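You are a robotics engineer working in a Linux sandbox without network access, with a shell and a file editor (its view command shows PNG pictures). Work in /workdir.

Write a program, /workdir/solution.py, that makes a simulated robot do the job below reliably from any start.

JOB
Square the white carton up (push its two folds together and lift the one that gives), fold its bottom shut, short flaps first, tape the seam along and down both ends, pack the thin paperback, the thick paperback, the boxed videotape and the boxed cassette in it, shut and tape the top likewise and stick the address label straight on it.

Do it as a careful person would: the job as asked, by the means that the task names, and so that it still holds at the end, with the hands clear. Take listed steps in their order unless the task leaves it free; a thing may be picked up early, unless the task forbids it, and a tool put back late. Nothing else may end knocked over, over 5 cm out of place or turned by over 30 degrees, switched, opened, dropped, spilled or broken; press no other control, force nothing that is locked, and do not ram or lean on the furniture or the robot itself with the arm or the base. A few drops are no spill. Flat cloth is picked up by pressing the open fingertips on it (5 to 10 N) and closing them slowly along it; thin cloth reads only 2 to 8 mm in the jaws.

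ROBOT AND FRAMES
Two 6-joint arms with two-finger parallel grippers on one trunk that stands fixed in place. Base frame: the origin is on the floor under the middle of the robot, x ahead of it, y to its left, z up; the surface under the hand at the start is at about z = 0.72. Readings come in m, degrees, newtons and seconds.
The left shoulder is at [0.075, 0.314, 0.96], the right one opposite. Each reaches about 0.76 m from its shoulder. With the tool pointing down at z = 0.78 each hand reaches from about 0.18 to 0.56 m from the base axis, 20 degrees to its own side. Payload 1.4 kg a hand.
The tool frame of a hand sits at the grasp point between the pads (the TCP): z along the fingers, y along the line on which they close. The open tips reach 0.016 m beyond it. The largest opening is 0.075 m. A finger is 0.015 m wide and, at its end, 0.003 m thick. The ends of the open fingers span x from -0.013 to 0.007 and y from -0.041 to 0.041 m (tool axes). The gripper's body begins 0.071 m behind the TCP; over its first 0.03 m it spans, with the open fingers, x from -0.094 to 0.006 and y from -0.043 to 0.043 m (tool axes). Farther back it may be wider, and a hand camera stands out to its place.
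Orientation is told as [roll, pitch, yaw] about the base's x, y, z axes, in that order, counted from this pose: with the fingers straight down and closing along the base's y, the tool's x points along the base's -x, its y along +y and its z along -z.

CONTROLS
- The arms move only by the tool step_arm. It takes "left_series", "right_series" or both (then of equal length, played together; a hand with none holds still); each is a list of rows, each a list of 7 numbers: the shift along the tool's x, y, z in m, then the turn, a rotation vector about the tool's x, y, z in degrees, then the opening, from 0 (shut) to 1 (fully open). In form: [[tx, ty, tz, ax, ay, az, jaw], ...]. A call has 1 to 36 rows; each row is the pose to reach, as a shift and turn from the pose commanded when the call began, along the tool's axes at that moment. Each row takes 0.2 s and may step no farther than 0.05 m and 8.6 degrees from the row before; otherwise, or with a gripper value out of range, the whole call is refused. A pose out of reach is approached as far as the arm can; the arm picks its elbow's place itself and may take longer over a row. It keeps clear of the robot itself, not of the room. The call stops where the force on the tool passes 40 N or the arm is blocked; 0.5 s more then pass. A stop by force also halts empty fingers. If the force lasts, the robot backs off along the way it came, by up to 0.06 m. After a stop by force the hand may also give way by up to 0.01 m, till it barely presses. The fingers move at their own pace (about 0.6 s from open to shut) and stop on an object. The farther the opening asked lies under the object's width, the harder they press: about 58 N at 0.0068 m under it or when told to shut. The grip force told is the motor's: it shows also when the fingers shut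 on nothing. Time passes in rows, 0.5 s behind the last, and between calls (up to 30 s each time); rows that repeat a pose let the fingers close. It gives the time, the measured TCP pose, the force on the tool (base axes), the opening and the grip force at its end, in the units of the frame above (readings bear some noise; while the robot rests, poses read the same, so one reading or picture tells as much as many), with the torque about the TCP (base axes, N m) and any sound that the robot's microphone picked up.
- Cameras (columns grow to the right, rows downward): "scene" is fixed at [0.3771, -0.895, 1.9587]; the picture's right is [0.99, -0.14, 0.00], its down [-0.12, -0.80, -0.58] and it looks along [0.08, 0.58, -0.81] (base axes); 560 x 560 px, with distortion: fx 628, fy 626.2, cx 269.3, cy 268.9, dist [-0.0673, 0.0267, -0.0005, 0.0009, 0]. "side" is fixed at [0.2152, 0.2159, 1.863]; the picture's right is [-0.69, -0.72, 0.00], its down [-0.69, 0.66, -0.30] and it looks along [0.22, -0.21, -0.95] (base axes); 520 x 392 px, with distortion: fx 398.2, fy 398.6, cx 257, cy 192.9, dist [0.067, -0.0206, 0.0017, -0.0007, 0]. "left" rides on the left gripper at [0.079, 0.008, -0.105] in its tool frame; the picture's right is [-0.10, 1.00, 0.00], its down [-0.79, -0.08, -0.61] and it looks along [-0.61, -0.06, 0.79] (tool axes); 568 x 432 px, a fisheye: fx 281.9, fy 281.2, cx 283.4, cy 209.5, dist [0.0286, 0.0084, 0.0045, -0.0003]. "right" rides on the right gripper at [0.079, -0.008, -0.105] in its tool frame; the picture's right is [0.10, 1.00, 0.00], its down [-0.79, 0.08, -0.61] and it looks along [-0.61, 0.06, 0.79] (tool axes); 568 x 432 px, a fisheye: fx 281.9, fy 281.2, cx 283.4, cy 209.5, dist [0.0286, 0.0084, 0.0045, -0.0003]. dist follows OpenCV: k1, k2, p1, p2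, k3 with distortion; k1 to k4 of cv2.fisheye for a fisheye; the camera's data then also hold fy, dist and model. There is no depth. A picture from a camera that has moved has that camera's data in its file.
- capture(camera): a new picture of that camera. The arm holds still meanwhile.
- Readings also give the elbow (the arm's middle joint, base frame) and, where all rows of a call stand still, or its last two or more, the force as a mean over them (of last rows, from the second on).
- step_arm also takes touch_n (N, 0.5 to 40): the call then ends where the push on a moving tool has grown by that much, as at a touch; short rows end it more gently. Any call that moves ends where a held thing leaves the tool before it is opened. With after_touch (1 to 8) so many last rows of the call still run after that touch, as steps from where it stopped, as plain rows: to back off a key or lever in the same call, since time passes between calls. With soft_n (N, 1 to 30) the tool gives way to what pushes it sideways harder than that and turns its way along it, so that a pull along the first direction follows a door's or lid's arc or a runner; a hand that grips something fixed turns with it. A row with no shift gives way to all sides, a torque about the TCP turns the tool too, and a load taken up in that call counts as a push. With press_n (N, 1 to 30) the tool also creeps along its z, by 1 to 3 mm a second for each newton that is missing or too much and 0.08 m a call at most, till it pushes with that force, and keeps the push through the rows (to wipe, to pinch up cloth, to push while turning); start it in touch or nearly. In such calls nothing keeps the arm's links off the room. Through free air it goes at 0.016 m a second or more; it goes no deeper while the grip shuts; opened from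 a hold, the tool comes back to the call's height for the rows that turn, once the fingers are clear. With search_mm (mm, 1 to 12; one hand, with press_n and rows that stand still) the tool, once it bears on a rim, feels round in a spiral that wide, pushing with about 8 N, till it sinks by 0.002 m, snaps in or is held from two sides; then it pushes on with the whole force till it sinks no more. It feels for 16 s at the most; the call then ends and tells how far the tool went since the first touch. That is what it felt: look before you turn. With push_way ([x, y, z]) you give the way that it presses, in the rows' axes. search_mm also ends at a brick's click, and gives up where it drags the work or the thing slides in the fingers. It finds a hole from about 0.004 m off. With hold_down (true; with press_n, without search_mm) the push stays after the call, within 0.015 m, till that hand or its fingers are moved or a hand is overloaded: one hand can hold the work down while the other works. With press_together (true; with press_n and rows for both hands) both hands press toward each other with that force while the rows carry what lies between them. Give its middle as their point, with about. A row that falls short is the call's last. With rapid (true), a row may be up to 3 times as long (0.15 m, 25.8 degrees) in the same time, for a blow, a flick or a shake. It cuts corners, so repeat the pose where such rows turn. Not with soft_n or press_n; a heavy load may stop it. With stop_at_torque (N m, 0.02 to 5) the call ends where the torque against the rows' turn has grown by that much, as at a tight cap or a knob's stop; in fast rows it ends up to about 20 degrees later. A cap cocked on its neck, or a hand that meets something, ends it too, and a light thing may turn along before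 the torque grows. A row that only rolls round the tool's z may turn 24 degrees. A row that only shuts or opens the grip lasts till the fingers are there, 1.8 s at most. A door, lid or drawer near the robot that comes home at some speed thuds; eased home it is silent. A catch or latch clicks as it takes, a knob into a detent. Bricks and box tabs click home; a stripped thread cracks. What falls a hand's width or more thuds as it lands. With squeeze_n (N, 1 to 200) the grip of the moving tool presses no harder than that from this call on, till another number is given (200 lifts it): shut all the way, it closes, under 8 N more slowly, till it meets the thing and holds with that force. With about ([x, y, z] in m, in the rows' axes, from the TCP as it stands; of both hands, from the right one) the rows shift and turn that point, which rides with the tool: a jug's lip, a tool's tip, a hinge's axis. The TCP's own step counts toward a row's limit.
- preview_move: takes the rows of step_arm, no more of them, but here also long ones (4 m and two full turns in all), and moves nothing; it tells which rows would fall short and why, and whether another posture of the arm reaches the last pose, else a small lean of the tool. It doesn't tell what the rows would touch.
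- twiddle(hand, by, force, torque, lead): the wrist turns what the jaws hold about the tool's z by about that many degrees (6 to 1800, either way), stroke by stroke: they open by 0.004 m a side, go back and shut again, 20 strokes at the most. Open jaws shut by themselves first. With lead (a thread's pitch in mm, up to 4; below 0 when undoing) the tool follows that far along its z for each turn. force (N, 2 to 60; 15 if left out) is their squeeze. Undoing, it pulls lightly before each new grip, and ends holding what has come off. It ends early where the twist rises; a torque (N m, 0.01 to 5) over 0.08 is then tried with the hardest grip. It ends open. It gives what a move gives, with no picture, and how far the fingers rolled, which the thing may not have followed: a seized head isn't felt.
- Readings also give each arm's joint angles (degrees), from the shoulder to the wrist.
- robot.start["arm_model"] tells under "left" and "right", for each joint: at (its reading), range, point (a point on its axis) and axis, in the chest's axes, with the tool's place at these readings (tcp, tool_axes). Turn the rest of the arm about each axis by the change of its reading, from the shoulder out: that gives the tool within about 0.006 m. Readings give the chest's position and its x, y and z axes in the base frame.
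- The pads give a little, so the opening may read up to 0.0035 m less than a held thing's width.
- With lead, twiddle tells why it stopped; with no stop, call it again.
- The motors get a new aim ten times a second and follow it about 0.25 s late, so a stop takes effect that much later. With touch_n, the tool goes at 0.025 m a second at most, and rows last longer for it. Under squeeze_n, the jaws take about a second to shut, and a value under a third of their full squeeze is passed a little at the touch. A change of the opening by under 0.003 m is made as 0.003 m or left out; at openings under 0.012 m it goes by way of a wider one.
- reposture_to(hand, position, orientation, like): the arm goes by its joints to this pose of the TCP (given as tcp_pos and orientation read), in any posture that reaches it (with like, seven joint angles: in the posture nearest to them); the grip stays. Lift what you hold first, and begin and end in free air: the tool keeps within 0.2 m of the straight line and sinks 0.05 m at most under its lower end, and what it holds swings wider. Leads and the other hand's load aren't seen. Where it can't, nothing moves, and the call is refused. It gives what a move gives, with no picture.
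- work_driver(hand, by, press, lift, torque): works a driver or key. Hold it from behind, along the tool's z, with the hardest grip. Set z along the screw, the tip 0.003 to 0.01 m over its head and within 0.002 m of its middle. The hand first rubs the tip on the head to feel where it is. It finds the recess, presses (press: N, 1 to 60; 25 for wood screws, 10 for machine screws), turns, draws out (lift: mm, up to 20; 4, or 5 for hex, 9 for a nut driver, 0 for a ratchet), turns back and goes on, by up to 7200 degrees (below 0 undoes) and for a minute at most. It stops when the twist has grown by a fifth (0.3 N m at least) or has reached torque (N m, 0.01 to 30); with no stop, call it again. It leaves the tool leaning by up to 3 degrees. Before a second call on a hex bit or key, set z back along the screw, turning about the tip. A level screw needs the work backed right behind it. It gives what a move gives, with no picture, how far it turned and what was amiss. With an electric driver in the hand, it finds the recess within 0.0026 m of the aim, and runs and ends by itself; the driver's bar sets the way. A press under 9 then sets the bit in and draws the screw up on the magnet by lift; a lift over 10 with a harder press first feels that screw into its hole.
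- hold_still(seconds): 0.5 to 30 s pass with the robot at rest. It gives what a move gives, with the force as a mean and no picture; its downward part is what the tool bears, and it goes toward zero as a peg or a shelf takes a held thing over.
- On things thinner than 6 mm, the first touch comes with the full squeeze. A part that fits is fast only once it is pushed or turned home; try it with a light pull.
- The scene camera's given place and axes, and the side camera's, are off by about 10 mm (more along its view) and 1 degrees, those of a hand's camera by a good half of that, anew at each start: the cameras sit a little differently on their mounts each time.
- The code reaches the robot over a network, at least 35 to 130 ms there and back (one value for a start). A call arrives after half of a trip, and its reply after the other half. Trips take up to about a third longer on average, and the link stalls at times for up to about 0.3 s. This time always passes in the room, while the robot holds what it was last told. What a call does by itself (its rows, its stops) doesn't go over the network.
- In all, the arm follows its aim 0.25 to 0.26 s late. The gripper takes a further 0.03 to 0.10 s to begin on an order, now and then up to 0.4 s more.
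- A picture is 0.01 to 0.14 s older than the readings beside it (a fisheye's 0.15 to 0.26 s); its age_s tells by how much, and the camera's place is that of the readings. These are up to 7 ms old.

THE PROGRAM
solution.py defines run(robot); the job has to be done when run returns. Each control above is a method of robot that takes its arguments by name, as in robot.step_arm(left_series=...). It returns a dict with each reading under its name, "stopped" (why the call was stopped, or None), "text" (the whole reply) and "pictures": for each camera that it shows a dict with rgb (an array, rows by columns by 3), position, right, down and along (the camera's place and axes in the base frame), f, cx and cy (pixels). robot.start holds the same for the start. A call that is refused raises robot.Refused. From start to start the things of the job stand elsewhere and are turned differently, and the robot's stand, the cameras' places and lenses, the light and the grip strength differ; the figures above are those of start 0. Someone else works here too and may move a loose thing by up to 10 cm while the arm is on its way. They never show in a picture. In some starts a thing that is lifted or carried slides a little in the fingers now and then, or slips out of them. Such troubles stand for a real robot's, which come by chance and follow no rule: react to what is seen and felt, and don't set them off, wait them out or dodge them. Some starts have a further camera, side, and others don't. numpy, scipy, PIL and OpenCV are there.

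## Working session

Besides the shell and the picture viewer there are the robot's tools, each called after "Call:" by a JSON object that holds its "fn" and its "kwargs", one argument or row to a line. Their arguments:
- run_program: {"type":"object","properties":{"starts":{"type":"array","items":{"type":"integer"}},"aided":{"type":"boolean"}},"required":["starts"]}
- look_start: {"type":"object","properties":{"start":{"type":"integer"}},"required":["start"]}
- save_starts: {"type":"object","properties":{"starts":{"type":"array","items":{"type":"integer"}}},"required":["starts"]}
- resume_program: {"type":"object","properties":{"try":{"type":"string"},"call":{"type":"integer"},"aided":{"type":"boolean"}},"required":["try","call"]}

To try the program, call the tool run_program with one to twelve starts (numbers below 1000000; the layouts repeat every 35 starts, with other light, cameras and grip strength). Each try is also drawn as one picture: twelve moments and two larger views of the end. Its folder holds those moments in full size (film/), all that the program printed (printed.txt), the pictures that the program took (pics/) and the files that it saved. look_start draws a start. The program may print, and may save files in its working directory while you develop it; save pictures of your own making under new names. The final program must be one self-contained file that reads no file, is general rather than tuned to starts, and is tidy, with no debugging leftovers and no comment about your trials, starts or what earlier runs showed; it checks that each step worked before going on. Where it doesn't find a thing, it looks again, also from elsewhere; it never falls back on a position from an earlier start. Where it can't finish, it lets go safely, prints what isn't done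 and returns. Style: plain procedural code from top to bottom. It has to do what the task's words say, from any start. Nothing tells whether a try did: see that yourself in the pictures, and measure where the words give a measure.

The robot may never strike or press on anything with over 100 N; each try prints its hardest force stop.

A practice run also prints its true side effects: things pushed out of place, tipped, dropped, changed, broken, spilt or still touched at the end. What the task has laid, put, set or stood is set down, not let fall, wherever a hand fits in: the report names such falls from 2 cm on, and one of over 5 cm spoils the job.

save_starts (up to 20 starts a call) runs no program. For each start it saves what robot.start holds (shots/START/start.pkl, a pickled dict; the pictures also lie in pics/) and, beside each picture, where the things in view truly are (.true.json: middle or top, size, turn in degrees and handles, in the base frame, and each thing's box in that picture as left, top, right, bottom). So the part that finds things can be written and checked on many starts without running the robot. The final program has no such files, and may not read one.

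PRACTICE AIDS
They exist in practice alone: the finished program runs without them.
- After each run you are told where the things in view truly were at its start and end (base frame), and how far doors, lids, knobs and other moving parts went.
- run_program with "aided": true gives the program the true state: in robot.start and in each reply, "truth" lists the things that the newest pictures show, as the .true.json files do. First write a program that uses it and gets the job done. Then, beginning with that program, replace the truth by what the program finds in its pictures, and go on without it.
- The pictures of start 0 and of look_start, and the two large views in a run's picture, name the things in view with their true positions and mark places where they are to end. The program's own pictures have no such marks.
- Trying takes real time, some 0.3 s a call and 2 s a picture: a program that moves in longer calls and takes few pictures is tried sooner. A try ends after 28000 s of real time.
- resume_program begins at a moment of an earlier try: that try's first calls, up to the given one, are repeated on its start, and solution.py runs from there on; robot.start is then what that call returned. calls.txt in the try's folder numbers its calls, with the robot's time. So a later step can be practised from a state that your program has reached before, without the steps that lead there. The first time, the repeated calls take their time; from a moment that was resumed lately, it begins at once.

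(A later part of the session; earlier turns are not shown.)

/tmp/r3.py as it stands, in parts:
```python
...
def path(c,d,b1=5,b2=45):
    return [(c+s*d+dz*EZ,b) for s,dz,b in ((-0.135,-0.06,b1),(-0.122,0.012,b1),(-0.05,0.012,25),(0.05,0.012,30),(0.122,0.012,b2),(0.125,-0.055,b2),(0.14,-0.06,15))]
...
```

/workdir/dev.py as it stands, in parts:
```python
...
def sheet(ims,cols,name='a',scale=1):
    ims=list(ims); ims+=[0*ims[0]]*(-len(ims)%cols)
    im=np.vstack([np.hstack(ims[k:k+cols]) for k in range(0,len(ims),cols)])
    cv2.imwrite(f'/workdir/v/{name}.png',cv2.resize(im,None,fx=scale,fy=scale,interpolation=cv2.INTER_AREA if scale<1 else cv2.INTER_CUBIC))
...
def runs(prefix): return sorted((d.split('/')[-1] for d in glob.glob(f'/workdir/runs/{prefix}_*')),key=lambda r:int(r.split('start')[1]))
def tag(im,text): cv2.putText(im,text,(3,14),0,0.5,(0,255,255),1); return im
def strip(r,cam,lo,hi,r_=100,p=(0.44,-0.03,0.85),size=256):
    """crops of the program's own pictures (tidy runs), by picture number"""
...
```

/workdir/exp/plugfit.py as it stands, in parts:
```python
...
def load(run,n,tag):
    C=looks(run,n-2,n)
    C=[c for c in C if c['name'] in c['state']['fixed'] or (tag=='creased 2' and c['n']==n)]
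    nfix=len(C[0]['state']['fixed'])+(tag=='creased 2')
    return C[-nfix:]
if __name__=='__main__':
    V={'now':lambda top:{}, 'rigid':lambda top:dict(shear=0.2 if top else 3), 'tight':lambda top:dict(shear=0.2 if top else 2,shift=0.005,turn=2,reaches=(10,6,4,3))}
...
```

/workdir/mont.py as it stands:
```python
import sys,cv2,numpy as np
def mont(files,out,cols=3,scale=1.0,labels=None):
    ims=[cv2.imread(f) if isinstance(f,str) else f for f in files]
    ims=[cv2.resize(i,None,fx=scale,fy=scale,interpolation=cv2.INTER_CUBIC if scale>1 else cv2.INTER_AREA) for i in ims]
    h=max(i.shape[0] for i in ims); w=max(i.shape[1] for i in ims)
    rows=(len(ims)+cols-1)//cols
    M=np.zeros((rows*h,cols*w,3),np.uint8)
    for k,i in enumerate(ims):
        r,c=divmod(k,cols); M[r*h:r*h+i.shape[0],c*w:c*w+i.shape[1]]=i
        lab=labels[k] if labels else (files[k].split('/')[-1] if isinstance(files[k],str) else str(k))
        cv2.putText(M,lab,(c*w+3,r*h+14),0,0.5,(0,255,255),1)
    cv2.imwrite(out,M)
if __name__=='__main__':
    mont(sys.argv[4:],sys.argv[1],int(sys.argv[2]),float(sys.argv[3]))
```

Call:
{"fn": "run_program", "kwargs": {
  "starts": [184,185,186,187,188,189,190,191,192,193],
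  "aided": false
}}

```text
start 184: the program ran to its end; ended at 1088 s after 733 calls; force stops 0; side effects: none; picture: runs/137_start184/film.png
truly, at the start (base frame, m): white carton middle [0.495, 0.045, 0.722], turned -90.0 degrees; thin paperback middle [0.639, 0.417, 0.782], turned -132.0 degrees; white carton inside top [0.437, 0.045, 0.798], turned -90.0 degrees; thick paperback middle [0.601, 0.375, 0.783], turned -132.0 degrees; boxed videotape middle [0.561, 0.331, 0.78], turned -132.0 degrees; boxed cassette middle [0.525, 0.292, 0.763], turned -132.0 degrees; address label middle [0.445, -0.448, 0.803], turned -90.0 degrees; white carton back bottom flap middle [0.393, -0.105, 0.731], turned to 0.0 degrees (shut 90.0, open 0.0); white carton right bottom flap middle [0.397, -0.14, 0.724], turned to -0.0 degrees (shut 90.0, open 0.0); white carton front bottom flap middle [0.393, 0.045, 0.722], turned to 0.0 degrees (shut 90.0, open 0.0); white carton left bottom flap middle [0.397, 0.08, 0.728], turned to 0.0 degrees (shut 90.0, open 0.0); white carton back wall middle [0.494, -0.105, 0.731], turned to 178.0 degrees (shut 90.0, open 0.0); white carton right wall middle [0.494, -0.14, 0.724], turned to 2.0 degrees (shut 90.0, open 0.0); white carton left wall middle [0.495, 0.08, 0.728], turned to 2.0 degrees (shut 90.0, open 0.0); white carton back top flap middle [0.596, -0.105, 0.731], turned to 0.0 degrees (shut 90.0, open 0.0); blue tape gun middle [0.508, -0.306, 0.757], turned 2.0 degrees
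truly, at the end (base frame, m): white carton middle [0.513, -0.024, 0.785], turned -96.0 degrees; address label middle [0.418, -0.017, 0.85], turned -6.0 degrees; white carton right top flap middle [0.429, -0.09, 0.844], turned to 89.8 degrees (shut 90.0, open 0.0); white carton left top flap middle [0.444, 0.057, 0.844], turned to 89.8 degrees (shut 90.0, open 0.0); white carton right wall middle [0.425, -0.128, 0.785], turned to 89.9 degrees (shut 90.0, open 0.0); white carton back top flap middle [0.398, -0.013, 0.848], turned to 90.1 degrees (shut 90.0, open 0.0); white carton left wall middle [0.448, 0.095, 0.785], turned to 89.9 degrees (shut 90.0, open 0.0); white carton back wall middle [0.36, -0.009, 0.785], turned to 90.1 degrees (shut 90.0, open 0.0); white carton front top flap middle [0.475, -0.02, 0.848], turned to 90.1 degrees (shut 90.0, open 0.0); blue tape gun middle [0.501, -0.308, 0.757], turned 2.0 degrees; label feeder middle [0.471, -0.448, 0.765], turned -90.0 degrees; taping board middle [0.51, -0.38, 0.724], turned -90.0 degrees; order rack middle [0.567, 0.333, 0.735], turned -123.0 degrees
truly, parts that move: white carton back bottom flap turns from 90 (shut) to 0 (open) degrees: 0 at the start, -23.8 to 90.3 on the way, 90 at the end; white carton right bottom flap turns from 90 (shut) to 0 (open) degrees: -0 at the start, -0 to 119.6 on the way, 89.7 at the end; white carton front bottom flap turns from 90 (shut) to 0 (open) degrees: 0 at the start, -1.8 to 90.3 on the way, 90.1 at the end; white carton left bottom flap turns from 90 (shut) to 0 (open) degrees: 0 at the start, 0 to 106.6 on the way, 89.7 at the end; white carton back wall turns from 90 (shut) to 0 (open) degrees: 178 at the start, 45 to 178 on the way, 90.1 at the end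; white carton right wall turns from 90 (shut) to 0 (open) degrees: 2 at the start, 2 to 135.1 on the way, 89.9 at the end; white carton left wall turns from 90 (shut) to 0 (open) degrees: 2 at the start, 2 to 135 on the way, 89.9 at the end; white carton back top flap turns from 90 (shut) to 0 (open) degrees: 0 at the start, -1.2 to 90.3 on the way, 90.1 at the end
The carton is packed, taped and labelled.

start 185: the program ran to its end; ended at 1228 s after 796 calls; force stops 0; side effects: none; picture: runs/137_start185/film.png
truly, at the start (base frame, m): white carton middle [0.428, 0.04, 0.722], turned -74.0 degrees; thin paperback middle [0.43, 0.245, 0.782], turned 103.0 degrees; white carton inside top [0.373, 0.024, 0.798], turned -74.0 degrees; thick paperback middle [0.417, 0.299, 0.783], turned 103.0 degrees; boxed videotape middle [0.403, 0.357, 0.78], turned 103.0 degrees; boxed cassette middle [0.391, 0.409, 0.763], turned 103.0 degrees; address label middle [0.387, -0.458, 0.803], turned -89.0 degrees; white carton front bottom flap middle [0.331, 0.012, 0.722], turned to 0.0 degrees (shut 90.0, open 0.0); white carton left bottom flap middle [0.325, 0.047, 0.728], turned to 0.0 degrees (shut 90.0, open 0.0); white carton back bottom flap middle [0.372, -0.132, 0.731], turned to 0.0 degrees (shut 90.0, open 0.0); white carton right bottom flap middle [0.385, -0.165, 0.724], turned to -0.0 degrees (shut 90.0, open 0.0); white carton left wall middle [0.419, 0.073, 0.728], turned to 2.0 degrees (shut 90.0, open 0.0); white carton back wall middle [0.469, -0.104, 0.731], turned to 178.0 degrees (shut 90.0, open 0.0); white carton right wall middle [0.479, -0.138, 0.724], turned to 2.0 degrees (shut 90.0, open 0.0); order rack middle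 [0.41, 0.327, 0.735], turned 103.0 degrees; white carton left top flap middle [0.512, 0.1, 0.728], turned to 0.0 degrees (shut 90.0, open 0.0)
truly, at the end (base frame, m): white carton middle [0.507, -0.037, 0.785], turned -94.0 degrees; address label middle [0.411, -0.029, 0.85], turned -4.0 degrees; white carton right top flap middle [0.424, -0.105, 0.844], turned to 89.9 degrees (shut 90.0, open 0.0); white carton back top flap middle [0.392, -0.029, 0.848], turned to 90.2 degrees (shut 90.0, open 0.0); white carton right wall middle [0.421, -0.143, 0.785], turned to 89.8 degrees (shut 90.0, open 0.0); white carton left top flap middle [0.436, 0.042, 0.844], turned to 89.9 degrees (shut 90.0, open 0.0); white carton front top flap middle [0.469, -0.035, 0.848], turned to 90.1 degrees (shut 90.0, open 0.0); white carton left wall middle [0.439, 0.08, 0.785], turned to 89.8 degrees (shut 90.0, open 0.0); white carton back wall middle [0.353, -0.026, 0.785], turned to 90.2 degrees (shut 90.0, open 0.0); blue tape gun middle [0.446, -0.315, 0.757], turned 3.0 degrees; order rack middle [0.41, 0.327, 0.735], turned 103.0 degrees; taping board middle [0.45, -0.389, 0.724], turned -89.0 degrees; label feeder middle [0.413, -0.458, 0.765], turned -89.0 degrees
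truly, parts that move: white carton front bottom flap turns from 90 (shut) to 0 (open) degrees: 0 at the start, -1.4 to 90.3 on the way, 90 at the end; white carton left bottom flap turns from 90 (shut) to 0 (open) degrees: 0 at the start, 0 to 107.2 on the way, 89.7 at the end; white carton back bottom flap turns from 90 (shut) to 0 (open) degrees: 0 at the start, -18.6 to 90.3 on the way, 90 at the end; white carton right bottom flap turns from 90 (shut) to 0 (open) degrees: -0 at the start, -1 to 122.9 on the way, 89.7 at the end; white carton left wall turns from 90 (shut) to 0 (open) degrees: 2 at the start, 2 to 135 on the way, 89.8 at the end; white carton back wall turns from 90 (shut) to 0 (open) degrees: 178 at the start, 45 to 178 on the way, 90.2 at the end; white carton right wall turns from 90 (shut) to 0 (open) degrees: 2 at the start, 2 to 135 on the way, 89.8 at the end; white carton left top flap turns from 90 (shut) to 0 (open) degrees: 0 at the start, 0 to 94.1 on the way, 89.9 at the end
The carton is packed, taped and labelled.

start 186: the program ran to its end; ended at 1107 s after 740 calls; force stops 0; side effects: none; picture: runs/137_start186/film.png
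truly, at the start (base frame, m): white carton middle [0.448, 0.067, 0.722], turned -54.0 degrees; thin paperback middle [0.423, 0.429, 0.782], turned -76.0 degrees; white carton inside top [0.402, 0.034, 0.798], turned -54.0 degrees; thick paperback middle [0.436, 0.375, 0.783], turned -76.0 degrees; boxed videotape middle [0.451, 0.317, 0.78], turned -76.0 degrees; boxed cassette middle [0.463, 0.265, 0.763], turned -76.0 degrees; address label middle [0.436, -0.452, 0.803], turned -84.0 degrees; white carton left bottom flap middle [0.349, 0.038, 0.728], turned to 0.0 degrees (shut 90.0, open 0.0); white carton front bottom flap middle [0.366, 0.007, 0.722], turned to 0.0 degrees (shut 90.0, open 0.0); white carton back bottom flap middle [0.455, -0.113, 0.731], turned to 0.0 degrees (shut 90.0, open 0.0); white carton left wall middle [0.427, 0.096, 0.728], turned to 2.0 degrees (shut 90.0, open 0.0); white carton back wall middle [0.537, -0.053, 0.731], turned to 178.0 degrees (shut 90.0, open 0.0); order rack middle [0.443, 0.347, 0.735], turned -76.0 degrees; white carton left top flap middle [0.505, 0.154, 0.728], turned to 0.0 degrees (shut 90.0, open 0.0); white carton front top flap middle [0.529, 0.128, 0.722], turned to 0.0 degrees (shut 90.0, open 0.0); blue tape gun middle [0.484, -0.304, 0.757], turned 8.0 degrees
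truly, at the end (base frame, m): white carton middle [0.498, -0.035, 0.785], turned -93.0 degrees; address label middle [0.396, -0.033, 0.85], turned -4.0 degrees; white carton right top flap middle [0.418, -0.105, 0.844], turned to 89.8 degrees (shut 90.0, open 0.0); white carton back top flap middle [0.383, -0.03, 0.848], turned to 90.2 degrees (shut 90.0, open 0.0); white carton left top flap middle [0.425, 0.042, 0.844], turned to 89.8 degrees (shut 90.0, open 0.0); white carton right wall middle [0.416, -0.143, 0.785], turned to 89.8 degrees (shut 90.0, open 0.0); white carton left wall middle [0.427, 0.08, 0.785], turned to 89.8 degrees (shut 90.0, open 0.0); white carton front top flap middle [0.46, -0.033, 0.848], turned to 90.1 degrees (shut 90.0, open 0.0); white carton back wall middle [0.345, -0.028, 0.785], turned to 90.2 degrees (shut 90.0, open 0.0); blue tape gun middle [0.483, -0.305, 0.757], turned 8.0 degrees; order rack middle [0.443, 0.347, 0.735], turned -76.0 degrees; label feeder middle [0.462, -0.449, 0.765], turned -84.0 degrees; taping board middle [0.494, -0.377, 0.724], turned -84.0 degrees
truly, parts that move: white carton left bottom flap turns from 90 (shut) to 0 (open) degrees: 0 at the start, -1.2 to 107 on the way, 89.7 at the end; white carton front bottom flap turns from 90 (shut) to 0 (open) degrees: 0 at the start, -3.4 to 90.3 on the way, 90.1 at the end; white carton back bottom flap turns from 90 (shut) to 0 (open) degrees: 0 at the start, -12.4 to 90.3 on the way, 90 at the end; white carton left wall turns from 90 (shut) to 0 (open) degrees: 2 at the start, 2 to 135 on the way, 89.8 at the end; white carton back wall turns from 90 (shut) to 0 (open) degrees: 178 at the start, 45 to 178 on the way, 90.2 at the end; white carton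 left top flap turns from 90 (shut) to 0 (open) degrees: 0 at the start, 0 to 94.1 on the way, 89.8 at the end; white carton front top flap turns from 90 (shut) to 0 (open) degrees: 0 at the start, -17.2 to 90.3 on the way, 90.1 at the end; white carton right bottom flap turns from 90 (shut) to 0 (open) degrees: -0 at the start, -0 to 122.8 on the way, 89.7 at the end
The carton is packed, taped and labelled.

start 187: the program ran to its end; ended at 1064 s after 710 calls; force stops 0; side effects: none; picture: runs/137_start187/film.png
truly, at the start (base frame, m): white carton middle [0.495, 0.045, 0.722], turned -90.0 degrees; thin paperback middle [0.573, 0.428, 0.782], turned -94.0 degrees; white carton inside top [0.437, 0.045, 0.798], turned -90.0 degrees; thick paperback middle [0.569, 0.372, 0.783], turned -94.0 degrees; boxed videotape middle [0.565, 0.312, 0.78], turned -94.0 degrees; boxed cassette middle [0.562, 0.259, 0.763], turned -94.0 degrees; address label middle [0.445, -0.448, 0.803], turned -90.0 degrees; white carton back bottom flap middle [0.393, -0.105, 0.731], turned to 0.0 degrees (shut 90.0, open 0.0); white carton right bottom flap middle [0.397, -0.14, 0.724], turned to -0.0 degrees (shut 90.0, open 0.0); white carton front bottom flap middle [0.393, 0.045, 0.722], turned to 0.0 degrees (shut 90.0, open 0.0); white carton left bottom flap middle [0.397, 0.08, 0.728], turned to 0.0 degrees (shut 90.0, open 0.0); white carton back wall middle [0.494, -0.105, 0.731], turned to 178.0 degrees (shut 90.0, open 0.0); white carton right wall middle [0.494, -0.14, 0.724], turned to 2.0 degrees (shut 90.0, open 0.0); white carton left wall middle [0.495, 0.08, 0.728], turned to 2.0 degrees (shut 90.0, open 0.0); white carton back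 top flap middle [0.596, -0.105, 0.731], turned to 0.0 degrees (shut 90.0, open 0.0); white carton right top flap middle [0.592, -0.14, 0.724], turned to -0.0 degrees (shut 90.0, open 0.0)
truly, at the end (base frame, m): white carton middle [0.515, -0.025, 0.785], turned -96.0 degrees; address label middle [0.416, -0.017, 0.85], turned -7.0 degrees; white carton right top flap middle [0.431, -0.09, 0.844], turned to 89.9 degrees (shut 90.0, open 0.0); white carton right wall middle [0.426, -0.127, 0.785], turned to 89.8 degrees (shut 90.0, open 0.0); white carton left top flap middle [0.447, 0.057, 0.844], turned to 89.9 degrees (shut 90.0, open 0.0); white carton back top flap middle [0.401, -0.012, 0.848], turned to 90.2 degrees (shut 90.0, open 0.0); white carton left wall middle [0.451, 0.095, 0.785], turned to 89.8 degrees (shut 90.0, open 0.0); white carton front top flap middle [0.477, -0.021, 0.848], turned to 90.1 degrees (shut 90.0, open 0.0); white carton back wall middle [0.363, -0.008, 0.785], turned to 90.2 degrees (shut 90.0, open 0.0); blue tape gun middle [0.506, -0.308, 0.757], turned 2.0 degrees; label feeder middle [0.471, -0.448, 0.765], turned -90.0 degrees; taping board middle [0.51, -0.38, 0.724], turned -90.0 degrees; order rack middle [0.567, 0.343, 0.735], turned -94.0 degrees
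truly, parts that move: white carton back bottom flap turns from 90 (shut) to 0 (open) degrees: 0 at the start, -20.3 to 90.3 on the way, 90 at the end; white carton right bottom flap turns from 90 (shut) to 0 (open) degrees: -0 at the start, -0 to 115.7 on the way, 89.7 at the end; white carton front bottom flap turns from 90 (shut) to 0 (open) degrees: 0 at the start, -3.9 to 90.3 on the way, 90 at the end; white carton left bottom flap turns from 90 (shut) to 0 (open) degrees: 0 at the start, -0.1 to 103.8 on the way, 89.7 at the end; white carton back wall turns from 90 (shut) to 0 (open) degrees: 178 at the start, 45 to 178 on the way, 90.2 at the end; white carton right wall turns from 90 (shut) to 0 (open) degrees: 2 at the start, 2 to 135 on the way, 89.8 at the end; white carton left wall turns from 90 (shut) to 0 (open) degrees: 2 at the start, 2 to 135 on the way, 89.8 at the end; white carton back top flap turns from 90 (shut) to 0 (open) degrees: 0 at the start, -1.8 to 90.3 on the way, 90.2 at the end
The carton is packed, taped and labelled.

start 188: the program ran to its end; ended at 1214 s after 783 calls; force stops 0; side effects: none; picture: runs/137_start188/film.png
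truly, at the start (base frame, m): white carton middle [0.506, 0.174, 0.722], turned -64.0 degrees; thin paperback middle [0.318, 0.458, 0.782], turned -13.0 degrees; white carton inside top [0.455, 0.149, 0.798], turned -64.0 degrees; thick paperback middle [0.373, 0.445, 0.783], turned -13.0 degrees; boxed videotape middle [0.431, 0.432, 0.78], turned -13.0 degrees; boxed cassette middle [0.482, 0.419, 0.763], turned -13.0 degrees; address label middle [0.424, -0.37, 0.803], turned -88.0 degrees; white carton front bottom flap middle [0.415, 0.13, 0.722], turned to 0.0 degrees (shut 90.0, open 0.0); white carton back bottom flap middle [0.48, -0.005, 0.731], turned to 0.0 degrees (shut 90.0, open 0.0); white carton left bottom flap middle [0.403, 0.164, 0.728], turned to 0.0 degrees (shut 90.0, open 0.0); order rack middle [0.4, 0.439, 0.735], turned -13.0 degrees; white carton back wall middle [0.571, 0.039, 0.731], turned to 178.0 degrees (shut 90.0, open 0.0); blue tape gun middle [0.482, -0.226, 0.757], turned 4.0 degrees; white carton left wall middle [0.491, 0.206, 0.728], turned to 2.0 degrees (shut 90.0, open 0.0)
truly, at the end (base frame, m): white carton middle [0.499, -0.027, 0.785], turned -96.0 degrees; address label middle [0.408, -0.011, 0.85], turned -6.0 degrees; white carton right top flap middle [0.414, -0.092, 0.844], turned to 89.9 degrees (shut 90.0, open 0.0); white carton left top flap middle [0.43, 0.055, 0.844], turned to 89.9 degrees (shut 90.0, open 0.0); white carton right wall middle [0.41, -0.13, 0.785], turned to 89.9 degrees (shut 90.0, open 0.0); white carton back top flap middle [0.384, -0.014, 0.848], turned to 90.2 degrees (shut 90.0, open 0.0); white carton left wall middle [0.434, 0.093, 0.785], turned to 89.9 degrees (shut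 90.0, open 0.0); white carton front top flap middle [0.461, -0.023, 0.848], turned to 90.2 degrees (shut 90.0, open 0.0); white carton back wall middle [0.346, -0.01, 0.785], turned to 90.1 degrees (shut 90.0, open 0.0); blue tape gun middle [0.479, -0.228, 0.757], turned 3.0 degrees; label feeder middle [0.45, -0.369, 0.765], turned -88.0 degrees; taping board middle [0.486, -0.3, 0.724], turned -88.0 degrees; order rack middle [0.4, 0.439, 0.735], turned -13.0 degrees
truly, parts that move: white carton front bottom flap turns from 90 (shut) to 0 (open) degrees: 0 at the start, -5.8 to 90.3 on the way, 90 at the end; white carton back bottom flap turns from 90 (shut) to 0 (open) degrees: 0 at the start, -14.7 to 90.3 on the way, 90 at the end; white carton left bottom flap turns from 90 (shut) to 0 (open) degrees: 0 at the start, -2.3 to 105.2 on the way, 89.7 at the end; white carton back wall turns from 90 (shut) to 0 (open) degrees: 178 at the start, 45 to 178 on the way, 90.1 at the end; white carton left wall turns from 90 (shut) to 0 (open) degrees: 2 at the start, 2 to 135 on the way, 89.9 at the end; white carton right bottom flap turns from 90 (shut) to 0 (open) degrees: -0 at the start, -0 to 119 on the way, 89.7 at the end; white carton left top flap turns from 90 (shut) to 0 (open) degrees: 0 at the start, 0 to 94.1 on the way, 89.9 at the end; white carton front top flap turns from 90 (shut) to 0 (open) degrees: 0 at the start, -11.5 to 90.3 on the way, 90.2 at the end
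The carton is packed, taped and labelled.

start 189: the program ran to its end; ended at 1427 s after 917 calls; force stops 0; side effects: none; picture: runs/137_start189/film.png
truly, at the start (base frame, m): white carton middle [0.487, 0.041, 0.722], turned -80.0 degrees; thin paperback middle [0.624, 0.331, 0.782], turned -178.0 degrees; white carton inside top [0.43, 0.032, 0.798], turned -80.0 degrees; thick paperback middle [0.568, 0.329, 0.783], turned -178.0 degrees; boxed videotape middle [0.509, 0.327, 0.78], turned -178.0 degrees; boxed cassette middle [0.456, 0.325, 0.763], turned -178.0 degrees; address label middle [0.44, -0.452, 0.803], turned -87.0 degrees; label feeder middle [0.466, -0.451, 0.765], turned -87.0 degrees; taping board middle [0.502, -0.381, 0.724], turned -87.0 degrees; blue tape gun middle [0.497, -0.307, 0.757], turned 5.0 degrees; white carton right bottom flap middle [0.421, -0.157, 0.724], turned to -0.0 degrees (shut 90.0, open 0.0); white carton back bottom flap middle [0.412, -0.123, 0.731], turned to 0.0 degrees (shut 90.0, open 0.0)
truly, at the end (base frame, m): white carton middle [0.537, -0.039, 0.785], turned -97.0 degrees; address label middle [0.443, -0.028, 0.85], turned -8.0 degrees; white carton right top flap middle [0.451, -0.103, 0.844], turned to 89.9 degrees (shut 90.0, open 0.0); white carton back top flap middle [0.422, -0.026, 0.848], turned to 90.2 degrees (shut 90.0, open 0.0); white carton right wall middle [0.447, -0.141, 0.785], turned to 89.4 degrees (shut 90.0, open 0.0); white carton left top flap middle [0.47, 0.043, 0.844], turned to 89.9 degrees (shut 90.0, open 0.0); white carton back wall middle [0.384, -0.021, 0.785], turned to 90.6 degrees (shut 90.0, open 0.0); white carton front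 top flap middle [0.499, -0.035, 0.848], turned to 90.1 degrees (shut 90.0, open 0.0); white carton left wall middle [0.475, 0.081, 0.785], turned to 89.4 degrees (shut 90.0, open 0.0); blue tape gun middle [0.486, -0.31, 0.757], turned 4.0 degrees; order rack middle [0.537, 0.329, 0.735], turned -177.0 degrees; label feeder middle [0.466, -0.451, 0.765], turned -87.0 degrees; taping board middle [0.502, -0.381, 0.724], turned -87.0 degrees
truly, parts that move: white carton right bottom flap turns from 90 (shut) to 0 (open) degrees: -0 at the start, -0 to 115.4 on the way, 89.7 at the end; white carton back bottom flap turns from 90 (shut) to 0 (open) degrees: 0 at the start, -31.9 to 90.3 on the way, 89.9 at the end; white carton back wall turns from 90 (shut) to 0 (open) degrees: 178 at the start, 45 to 178 on the way, 90.6 at the end; white carton left bottom flap turns from 90 (shut) to 0 (open) degrees: 0 at the start, 0 to 107.3 on the way, 89.7 at the end; white carton front bottom flap turns from 90 (shut) to 0 (open) degrees: 0 at the start, -2.7 to 90.3 on the way, 90 at the end; white carton left wall turns from 90 (shut) to 0 (open) degrees: 2 at the start, 2 to 135.1 on the way, 89.4 at the end; white carton back top flap turns from 90 (shut) to 0 (open) degrees: 0 at the start, -1.5 to 90.3 on the way, 90.2 at the end; white carton left top flap turns from 90 (shut) to 0 (open) degrees: 0 at the start, 0 to 94.1 on the way, 89.9 at the end
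The carton is packed, taped and labelled.

start 190: the program ran to its end; ended at 1309 s after 855 calls; force stops 0; side effects: none; picture: runs/137_start190/film.png
truly, at the start (base frame, m): white carton middle [0.484, 0.135, 0.722], turned -65.0 degrees; thin paperback middle [0.465, 0.397, 0.782], turned -179.0 degrees; white carton inside top [0.432, 0.111, 0.798], turned -65.0 degrees; thick paperback middle [0.409, 0.396, 0.783], turned -179.0 degrees; boxed videotape middle [0.35, 0.396, 0.78], turned -179.0 degrees; boxed cassette middle [0.297, 0.395, 0.763], turned -179.0 degrees; address label middle [0.397, -0.404, 0.803], turned -92.0 degrees; order rack middle [0.381, 0.396, 0.735], turned -179.0 degrees; white carton front bottom flap middle [0.393, 0.092, 0.722], turned to 0.0 degrees (shut 90.0, open 0.0); white carton left bottom flap middle [0.381, 0.125, 0.728], turned to 0.0 degrees (shut 90.0, open 0.0); white carton back bottom flap middle [0.457, -0.044, 0.731], turned to 0.0 degrees (shut 90.0, open 0.0); white carton right bottom flap middle [0.476, -0.074, 0.724], turned to -0.0 degrees (shut 90.0, open 0.0); white carton left wall middle [0.469, 0.167, 0.728], turned to 2.0 degrees (shut 90.0, open 0.0); white carton back wall middle [0.548, 0.0, 0.731], turned to 178.0 degrees (shut 90.0, open 0.0); white carton right wall middle [0.564, -0.032, 0.724], turned to 2.0 degrees (shut 90.0, open 0.0); white carton left top flap middle [0.557, 0.209, 0.728], turned to 0.0 degrees (shut 90.0, open 0.0)
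truly, at the end (base frame, m): white carton middle [0.508, -0.03, 0.785], turned -93.0 degrees; address label middle [0.412, -0.023, 0.85], turned -4.0 degrees; white carton right top flap middle [0.427, -0.099, 0.844], turned to 89.9 degrees (shut 90.0, open 0.0); white carton back top flap middle [0.393, -0.023, 0.848], turned to 90.2 degrees (shut 90.0, open 0.0); white carton right wall middle [0.425, -0.137, 0.785], turned to 89.9 degrees (shut 90.0, open 0.0); white carton left top flap middle [0.435, 0.048, 0.844], turned to 89.9 degrees (shut 90.0, open 0.0); white carton left wall middle [0.438, 0.086, 0.785], turned to 89.9 degrees (shut 90.0, open 0.0); white carton front top flap middle [0.47, -0.028, 0.848], turned to 90.1 degrees (shut 90.0, open 0.0); white carton back wall middle [0.354, -0.021, 0.785], turned to 90.1 degrees (shut 90.0, open 0.0); blue tape gun middle [0.467, -0.266, 0.757], turned -2.0 degrees; label feeder middle [0.423, -0.405, 0.765], turned -92.0 degrees; order rack middle [0.382, 0.396, 0.735], turned -179.0 degrees; taping board middle [0.465, -0.339, 0.724], turned -92.0 degrees
truly, parts that move: white carton front bottom flap turns from 90 (shut) to 0 (open) degrees: 0 at the start, -1.5 to 90.3 on the way, 90.1 at the end; white carton left bottom flap turns from 90 (shut) to 0 (open) degrees: 0 at the start, -0.3 to 104.2 on the way, 89.7 at the end; white carton back bottom flap turns from 90 (shut) to 0 (open) degrees: 0 at the start, -17.7 to 90.3 on the way, 90 at the end; white carton right bottom flap turns from 90 (shut) to 0 (open) degrees: -0 at the start, -0 to 124.7 on the way, 89.7 at the end; white carton left wall turns from 90 (shut) to 0 (open) degrees: 2 at the start, 2 to 135 on the way, 89.9 at the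 end; white carton back wall turns from 90 (shut) to 0 (open) degrees: 178 at the start, 45 to 178 on the way, 90.1 at the end; white carton right wall turns from 90 (shut) to 0 (open) degrees: 2 at the start, 2 to 135 on the way, 89.9 at the end; white carton left top flap turns from 90 (shut) to 0 (open) degrees: 0 at the start, 0 to 94.1 on the way, 89.9 at the end
The carton is packed, taped and labelled.

start 191: the program ran to its end; ended at 1089 s after 716 calls; force stops 0; side effects: none; picture: runs/137_start191/film.png
truly, at the start (base frame, m): white carton middle [0.395, 0.081, 0.722], turned -79.0 degrees; thin paperback middle [0.384, 0.371, 0.782], turned -17.0 degrees; white carton inside top [0.339, 0.07, 0.798], turned -79.0 degrees; thick paperback middle [0.438, 0.355, 0.783], turned -17.0 degrees; boxed videotape middle [0.495, 0.338, 0.78], turned -17.0 degrees; boxed cassette middle [0.545, 0.323, 0.763], turned -17.0 degrees; address label middle [0.439, -0.511, 0.803], turned -81.0 degrees; white carton back bottom flap middle [0.324, -0.086, 0.731], turned to 0.0 degrees (shut 90.0, open 0.0); white carton right bottom flap middle [0.334, -0.119, 0.724], turned to -0.0 degrees (shut 90.0, open 0.0); white carton front bottom flap middle [0.295, 0.062, 0.722], turned to 0.0 degrees (shut 90.0, open 0.0); white carton back wall middle [0.423, -0.066, 0.731], turned to 178.0 degrees (shut 90.0, open 0.0); white carton left bottom flap middle [0.293, 0.097, 0.728], turned to 0.0 degrees (shut 90.0, open 0.0); white carton right wall middle [0.43, -0.101, 0.724], turned to 2.0 degrees (shut 90.0, open 0.0); white carton left wall middle [0.388, 0.115, 0.728], turned to 2.0 degrees (shut 90.0, open 0.0); white carton back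 top flap middle [0.523, -0.047, 0.731], turned to 0.0 degrees (shut 90.0, open 0.0); white carton right top flap middle [0.526, -0.082, 0.724], turned to -0.0 degrees (shut 90.0, open 0.0)
truly, at the end (base frame, m): white carton middle [0.507, -0.035, 0.785], turned -92.0 degrees; address label middle [0.411, -0.034, 0.85], turned -2.0 degrees; white carton right top flap middle [0.427, -0.105, 0.844], turned to 89.8 degrees (shut 90.0, open 0.0); white carton back top flap middle [0.391, -0.031, 0.848], turned to 90.1 degrees (shut 90.0, open 0.0); white carton right wall middle [0.425, -0.144, 0.785], turned to 89.8 degrees (shut 90.0, open 0.0); white carton left top flap middle [0.433, 0.042, 0.844], turned to 89.8 degrees (shut 90.0, open 0.0); white carton front top flap middle [0.469, -0.033, 0.848], turned to 90.1 degrees (shut 90.0, open 0.0); white carton left wall middle [0.434, 0.08, 0.785], turned to 89.8 degrees (shut 90.0, open 0.0); white carton back wall middle [0.353, -0.029, 0.785], turned to 90.2 degrees (shut 90.0, open 0.0); blue tape gun middle [0.478, -0.361, 0.757], turned 11.0 degrees; order rack middle [0.464, 0.347, 0.735], turned -17.0 degrees; taping board middle [0.493, -0.434, 0.724], turned -81.0 degrees; label feeder middle [0.465, -0.507, 0.765], turned -81.0 degrees
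truly, parts that move: white carton back bottom flap turns from 90 (shut) to 0 (open) degrees: 0 at the start, -35.5 to 90.3 on the way, 90 at the end; white carton right bottom flap turns from 90 (shut) to 0 (open) degrees: -0 at the start, -0.5 to 118.2 on the way, 89.7 at the end; white carton front bottom flap turns from 90 (shut) to 0 (open) degrees: 0 at the start, -2.5 to 90.3 on the way, 90.1 at the end; white carton back wall turns from 90 (shut) to 0 (open) degrees: 178 at the start, 45 to 178 on the way, 90.2 at the end; white carton left bottom flap turns from 90 (shut) to 0 (open) degrees: 0 at the start, -1.9 to 103.3 on the way, 89.7 at the end; white carton right wall turns from 90 (shut) to 0 (open) degrees: 2 at the start, 2 to 135.1 on the way, 89.8 at the end; white carton left wall turns from 90 (shut) to 0 (open) degrees: 2 at the start, 2 to 135.1 on the way, 89.8 at the end; white carton back top flap turns from 90 (shut) to 0 (open) degrees: 0 at the start, -2 to 90.3 on the way, 90.1 at the end
The carton is packed, taped and labelled.

start 192: the program ran to its end; ended at 1217 s after 787 calls; force stops 0; side effects: none; picture: runs/137_start192/film.png
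truly, at the start (base frame, m): white carton middle [0.416, 0.14, 0.722], turned -89.0 degrees; thin paperback middle [0.492, 0.366, 0.782], turned 132.0 degrees; white carton inside top [0.359, 0.138, 0.798], turned -89.0 degrees; thick paperback middle [0.454, 0.407, 0.783], turned 132.0 degrees; boxed videotape middle [0.414, 0.451, 0.78], turned 132.0 degrees; boxed cassette middle [0.378, 0.49, 0.763], turned 132.0 degrees; address label middle [0.365, -0.434, 0.803], turned -88.0 degrees; label feeder middle [0.391, -0.434, 0.765], turned -88.0 degrees; blue tape gun middle [0.425, -0.291, 0.757], turned 4.0 degrees; taping board middle [0.428, -0.365, 0.724], turned -88.0 degrees; order rack middle [0.435, 0.428, 0.735], turned 132.0 degrees; white carton right bottom flap middle [0.323, -0.048, 0.724], turned to -0.0 degrees (shut 90.0, open 0.0); white carton right wall middle [0.42, -0.046, 0.724], turned to 2.0 degrees (shut 90.0, open 0.0); white carton back bottom flap middle [0.318, -0.012, 0.731], turned to 0.0 degrees (shut 90.0, open 0.0)
truly, at the end (base frame, m): white carton middle [0.492, -0.034, 0.785], turned -93.0 degrees; address label middle [0.389, -0.029, 0.85], turned -4.0 degrees; white carton right top flap middle [0.411, -0.103, 0.844], turned to 89.8 degrees (shut 90.0, open 0.0); white carton back top flap middle [0.377, -0.028, 0.848], turned to 90.1 degrees (shut 90.0, open 0.0); white carton left top flap middle [0.419, 0.044, 0.844], turned to 89.8 degrees (shut 90.0, open 0.0); white carton right wall middle [0.409, -0.141, 0.785], turned to 89.8 degrees (shut 90.0, open 0.0); white carton left wall middle [0.421, 0.082, 0.785], turned to 89.8 degrees (shut 90.0, open 0.0); white carton front top flap middle [0.454, -0.032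, 0.848], turned to 90.1 degrees (shut 90.0, open 0.0); white carton back wall middle [0.338, -0.026, 0.785], turned to 90.2 degrees (shut 90.0, open 0.0); blue tape gun middle [0.424, -0.291, 0.757], turned 3.0 degrees; label feeder middle [0.391, -0.434, 0.765], turned -88.0 degrees; taping board middle [0.428, -0.365, 0.724], turned -88.0 degrees; order rack middle [0.435, 0.428, 0.735], turned 132.0 degrees
truly, parts that move: white carton right bottom flap turns from 90 (shut) to 0 (open) degrees: -0 at the start, -0 to 118.9 on the way, 89.7 at the end; white carton right wall turns from 90 (shut) to 0 (open) degrees: 2 at the start, 2 to 135 on the way, 89.8 at the end; white carton back bottom flap turns from 90 (shut) to 0 (open) degrees: 0 at the start, -10.1 to 90.3 on the way, 89.9 at the end; white carton front bottom flap turns from 90 (shut) to 0 (open) degrees: 0 at the start, -8.9 to 90.3 on the way, 90 at the end; white carton left bottom flap turns from 90 (shut) to 0 (open) degrees: 0 at the start, -0.8 to 105.7 on the way, 89.7 at the end; white carton back wall turns from 90 (shut) to 0 (open) degrees: 178 at the start, 45 to 178 on the way, 90.2 at the end; white carton left wall turns from 90 (shut) to 0 (open) degrees: 2 at the start, 2 to 135 on the way, 89.8 at the end; white carton left top flap turns from 90 (shut) to 0 (open) degrees: 0 at the start, -1.3 to 94.1 on the way, 89.8 at the end
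The carton is packed, taped and labelled.

start 193: the program ran to its end; ended at 1124 s after 756 calls; force stops 1, the hardest at 40 N; side effects: none; picture: runs/137_start193/film.png
truly, at the start (base frame, m): white carton middle [0.482, 0.01, 0.722], turned -106.0 degrees; thin paperback middle [0.668, 0.27, 0.782], turned -173.0 degrees; white carton inside top [0.428, 0.026, 0.798], turned -106.0 degrees; thick paperback middle [0.613, 0.264, 0.783], turned -173.0 degrees; boxed videotape middle [0.554, 0.256, 0.78], turned -173.0 degrees; boxed cassette middle [0.501, 0.25, 0.763], turned -173.0 degrees; address label middle [0.459, -0.506, 0.803], turned -89.0 degrees; white carton back bottom flap middle [0.343, -0.105, 0.731], turned to 0.0 degrees (shut 90.0, open 0.0); white carton right bottom flap middle [0.337, -0.14, 0.724], turned to -0.0 degrees (shut 90.0, open 0.0); white carton front bottom flap middle [0.385, 0.039, 0.722], turned to 0.0 degrees (shut 90.0, open 0.0); white carton back wall middle [0.44, -0.134, 0.731], turned to 178.0 degrees (shut 90.0, open 0.0); white carton left bottom flap middle [0.399, 0.071, 0.728], turned to 0.0 degrees (shut 90.0, open 0.0); white carton left wall middle [0.492, 0.044, 0.728], turned to 2.0 degrees (shut 90.0, open 0.0); white carton back top flap middle [0.537, -0.162, 0.731], turned to 0.0 degrees (shut 90.0, open 0.0); white carton front top flap middle [0.58, -0.018, 0.722], turned to 0.0 degrees (shut 90.0, open 0.0); white carton left top flap middle [0.586, 0.016, 0.728], turned to 0.0 degrees (shut 90.0, open 0.0)
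truly, at the end (base frame, m): white carton middle [0.512, -0.022, 0.785], turned -95.0 degrees; address label middle [0.418, -0.016, 0.85], turned -6.0 degrees; white carton right top flap middle [0.428, -0.088, 0.844], turned to 89.8 degrees (shut 90.0, open 0.0); white carton left top flap middle [0.443, 0.058, 0.844], turned to 89.8 degrees (shut 90.0, open 0.0); white carton right wall middle [0.425, -0.126, 0.785], turned to 89.8 degrees (shut 90.0, open 0.0); white carton back top flap middle [0.397, -0.012, 0.848], turned to 90.2 degrees (shut 90.0, open 0.0); white carton left wall middle [0.446, 0.096, 0.785], turned to 89.8 degrees (shut 90.0, open 0.0); white carton back wall middle [0.359, -0.008, 0.785], turned to 90.2 degrees (shut 90.0, open 0.0); white carton front top flap middle [0.474, -0.019, 0.848], turned to 90.1 degrees (shut 90.0, open 0.0); blue tape gun middle [0.516, -0.36, 0.757], turned 3.0 degrees; order rack middle [0.583, 0.259, 0.735], turned -172.0 degrees; taping board middle [0.523, -0.437, 0.724], turned -89.0 degrees; label feeder middle [0.485, -0.505, 0.765], turned -89.0 degrees
truly, parts that move: white carton back bottom flap turns from 90 (shut) to 0 (open) degrees: 0 at the start, -19.9 to 90.3 on the way, 90 at the end; white carton right bottom flap turns from 90 (shut) to 0 (open) degrees: -0 at the start, -0 to 116.4 on the way, 89.7 at the end; white carton front bottom flap turns from 90 (shut) to 0 (open) degrees: 0 at the start, -2.6 to 90.3 on the way, 90.1 at the end; white carton back wall turns from 90 (shut) to 0 (open) degrees: 178 at the start, 45 to 178 on the way, 90.2 at the end; white carton left bottom flap turns from 90 (shut) to 0 (open) degrees: 0 at the start, 0 to 105.9 on the way, 89.7 at the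 end; white carton left wall turns from 90 (shut) to 0 (open) degrees: 2 at the start, 2 to 135.1 on the way, 89.8 at the end; white carton back top flap turns from 90 (shut) to 0 (open) degrees: 0 at the start, -1.4 to 90.3 on the way, 90.2 at the end; white carton front top flap turns from 90 (shut) to 0 (open) degrees: 0 at the start, -10.6 to 90.3 on the way, 90.1 at the end
The carton is packed, taped and labelled.
```

```bash
cd /workdir && ls runs/137_start184 && ls runs/137_start184/film && cat ends.py && sed -n '/def strip/,/^def /p' dev.py && python3 -c "
from PIL import Image
print(Image.open('runs/137_start184/film.png').size)"
```

```text
calls.txt
film
film.png
pics
printed.txt
solution.py
00_0s.png
01_165s.png
02_389s.png
03_547s.png
04_654s.png
05_749s.png
06_787s.png
07_923s.png
08_985s.png
09_1028s.png
10_1046s.png
11_1088s.png
exec(open('/workdir/dev.py').read())
ims=[]
for run in sum([runs(p) for p in sys.argv[1:]],[]):
    n=marks(run)[-1][1]; L=looks(run,n-6,n+1)
    for name,r in (('scene',85),('left',110)):
        c=[c for c in L if c['name']==name]
        if c: ims.append(tag(crop(c[-1],c[-1]['state']['carton']['at']+0.03*EZ,r),run[4:]))
sheet(ims,6)
def strip(r,cam,lo,hi,r_=100,p=(0.44,-0.03,0.85),size=256):
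    """crops of the program's own pictures (tidy runs), by picture number"""
    import os
    ims=[]
    for f in sorted(glob.glob(f'/workdir/runs/{r}/pics/*_{cam}.png')):
        if not lo<=int(os.path.basename(f).split('_')[0])<=hi: continue
        j=json.load(open(f.replace('.png','.json'))); im=cv2.imread(f); F=j.get('f',j.get('fx'))
        x=(np.array(p)-j['position']); z=x@j['along']; u=int(j['cx']+F*(x@j['right'])/z); v=int(j['cy']+F*(x@j['down'])/z)
        im=cv2.copyMakeBorder(im,200,200,200,200,0)[v+200-r_:v+200+r_,u+200-r_:u+200+r_]
        ims.append(tag(cv2.resize(im,(size,size),interpolation=cv2.INTER_CUBIC),os.path.basename(f)[:3]))
    return ims
(1280, 1000)
```

View /workdir/runs/137_start184/film.png

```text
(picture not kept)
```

```bash
cd /workdir && cat > ends_tidy.py <<'E'
exec(open('/workdir/dev.py').read())
import os
ims=[]
for run in runs(sys.argv[1]):
    files=sorted(glob.glob(f'/workdir/runs/{run}/pics/*.png'),key=lambda f:int(os.path.basename(f).split('_')[0]))
    n=int(os.path.basename(files[-1]).split('_')[0])
    for cam,r in (('left',115),('right',125),('scene',85)):
        s=strip(run,cam,n-40,n,r,(0.43,-0.025,0.80))
        if cam=='right':
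            best=None
            for f in files[-40:]:
                if f.endswith('_right.png'):
                    j=json.load(open(f.replace('.png','.json')))
                    if np.linalg.norm(np.array(j['position'])-(0.2,-0.2,1.05))<0.2: best=int(os.path.basename(f).split('_')[0])
            s=strip(run,cam,best,best,r,(0.43,-0.025,0.80)) if best else s
        ims.append(tag(s[-1],'      '+run[4:]))
sheet(ims,6)
E
rm -f v/a.png; python3 ends_tidy.py 137; cat runs/137_start184/printed.txt | head
```

```text
The carton is packed, taped and labelled.Traceback (most recent call last):
  File "/workdir/ends_tidy.py", line 8, in <module>
    s=strip(run,cam,n-40,n,r,(0.43,-0.025,0.80))
  File "<string>", line 94, in strip
cv2.error: OpenCV(4.12.0) /io/opencv/modules/imgproc/src/resize.cpp:4208: error: (-215:Assertion failed) !ssize.empty() in function 'resize'
```

View /workdir/v/a.png

```text
The path /workdir/v/a.png does not exist. Please provide a valid path.
```

```bash
cd /workdir && cat > ends_tidy.py <<'E'
exec(open('/workdir/dev.py').read())
import os
P=np.array((0.43,-0.025,0.80))
def num(f): return int(os.path.basename(f).split('_')[0])
def cut(f,r,p=P,size=256):
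    j=json.load(open(f.replace('.png','.json'))); im=cv2.imread(f); F=j.get('f',j.get('fx'))
    x=p-j['position']; X,Y,Z=x@j['right'],x@j['down'],x@j['along']
    if 'left' in f[-10:] or 'right' in f[-10:]:
        rr=np.hypot(X,Y); th=np.arctan2(rr,Z); u,v=j['cx']+F*th*X/rr,j['cy']+F*th*Y/rr
    else: u,v=j['cx']+F*X/Z,j['cy']+F*Y/Z
    return cv2.resize(cv2.getRectSubPix(im,(2*r,2*r),(float(u),float(v))),(size,size),interpolation=cv2.INTER_CUBIC)
if __name__=='__main__':
    ims=[]
    for run in runs(sys.argv[1]):
        files=sorted(glob.glob(f'/workdir/runs/{run}/pics/*.png'),key=num)
        for cam,r,side in (('left',100,1),('right',100,-1),('scene',80,0)):
            fs=[f for f in files if f.endswith(f'_{cam}.png')]
            if side: fs=[f for f in fs[-12:] if np.linalg.norm(np.array(json.load(open(f.replace('.png','.json')))['position'])-(0.22,side*0.27,1.03))<0.12] or fs
            ims.append(tag(cut(fs[-1],r),f'{run[9:]} {cam} {num(fs[-1])}'))
    sheet(ims,6)
E
rm -f v/a.png; python3 ends_tidy.py 137
```

```text
(no output)
```

View /workdir/v/a.png

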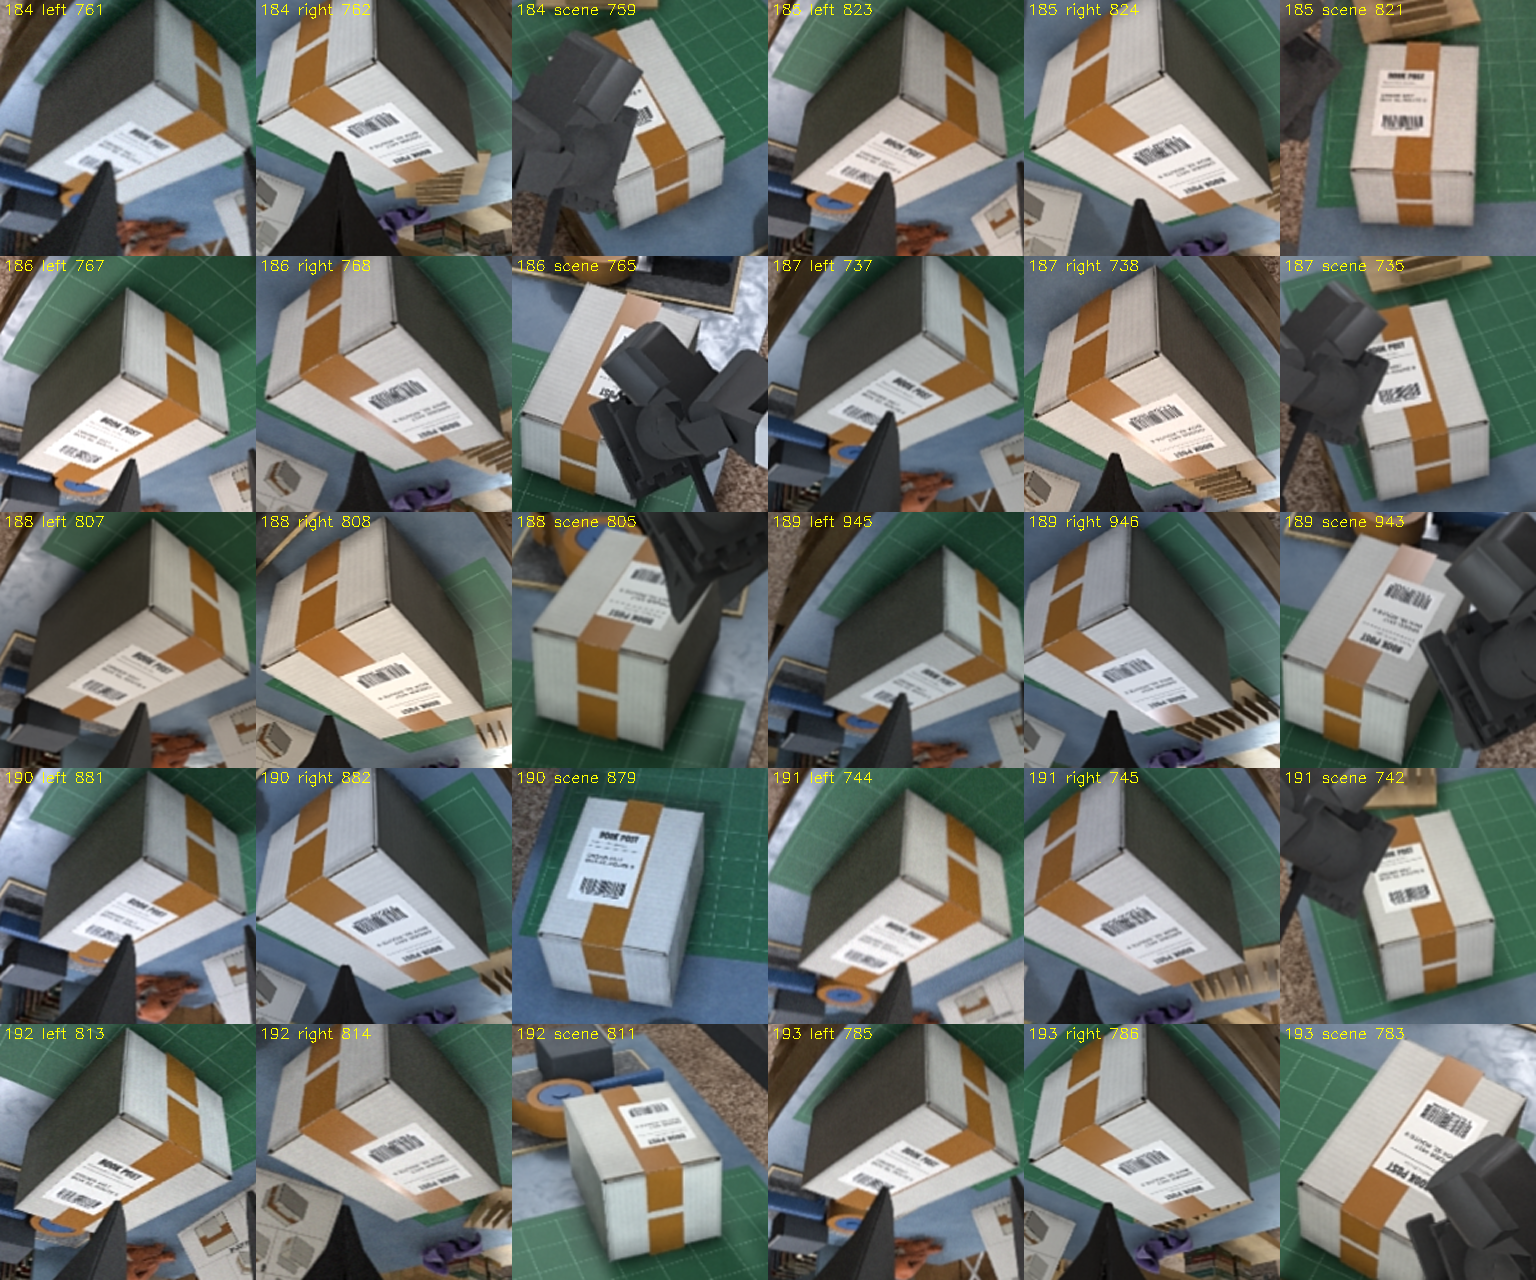

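```bash
cd /workdir && head -c 900 runs/137_start193/calls.txt; echo; for s in 184 185 186 187 188 189 190 191 192 193; do echo "== $s"; grep -iE "stopp|thud|left the tool|slid|slip" runs/137_start$s/calls.txt | cut -c1-220 | head -12; done
```

```text
1 0.1 s capture
2 0.1 s capture
3 4.5 s step_arm
4 4.6 s capture
5 4.7 s capture
6 9.0 s step_arm
7 9.1 s capture
8 9.2 s capture
9 12.4 s step_arm
10 12.4 s capture
11 12.5 s capture
12 18.1 s step_arm
13 18.3 s capture
14 18.4 s capture
15 21.6 s step_arm
16 21.6 s capture
17 21.7 s capture
18 24.9 s step_arm
19 24.9 s capture
20 25.0 s capture
21 30.7 s step_arm
22 30.9 s capture
23 30.9 s capture
24 34.2 s step_arm
25 34.2 s capture
26 34.3 s capture
27 38.7 s step_arm
28 38.8 s capture
29 38.8 s capture
30 64.7 s step_arm
31 70.2 s step_arm
32 70.3 s capture
33 70.3 s capture
34 70.4 s capture
35 70.5 s capture
36 72.4 s step_arm
37 74.8 s step_arm
38 75.9 s step_arm
39 77.1 s step_arm
40 78.9 s step_arm
41 81.9 s step_arm
42 84.7 s step_arm
43 84.8 s capture
44 84.8 s capture
45 84.9 s capture
46 85.0 s capture
47 88.3 s step_arm
48 90.9 s step_arm
49 91.0 s capture
50 91.0 s captu
== 184
== 185
== 186
== 187
== 188
== 189
== 190
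== 191
== 192
== 193
```

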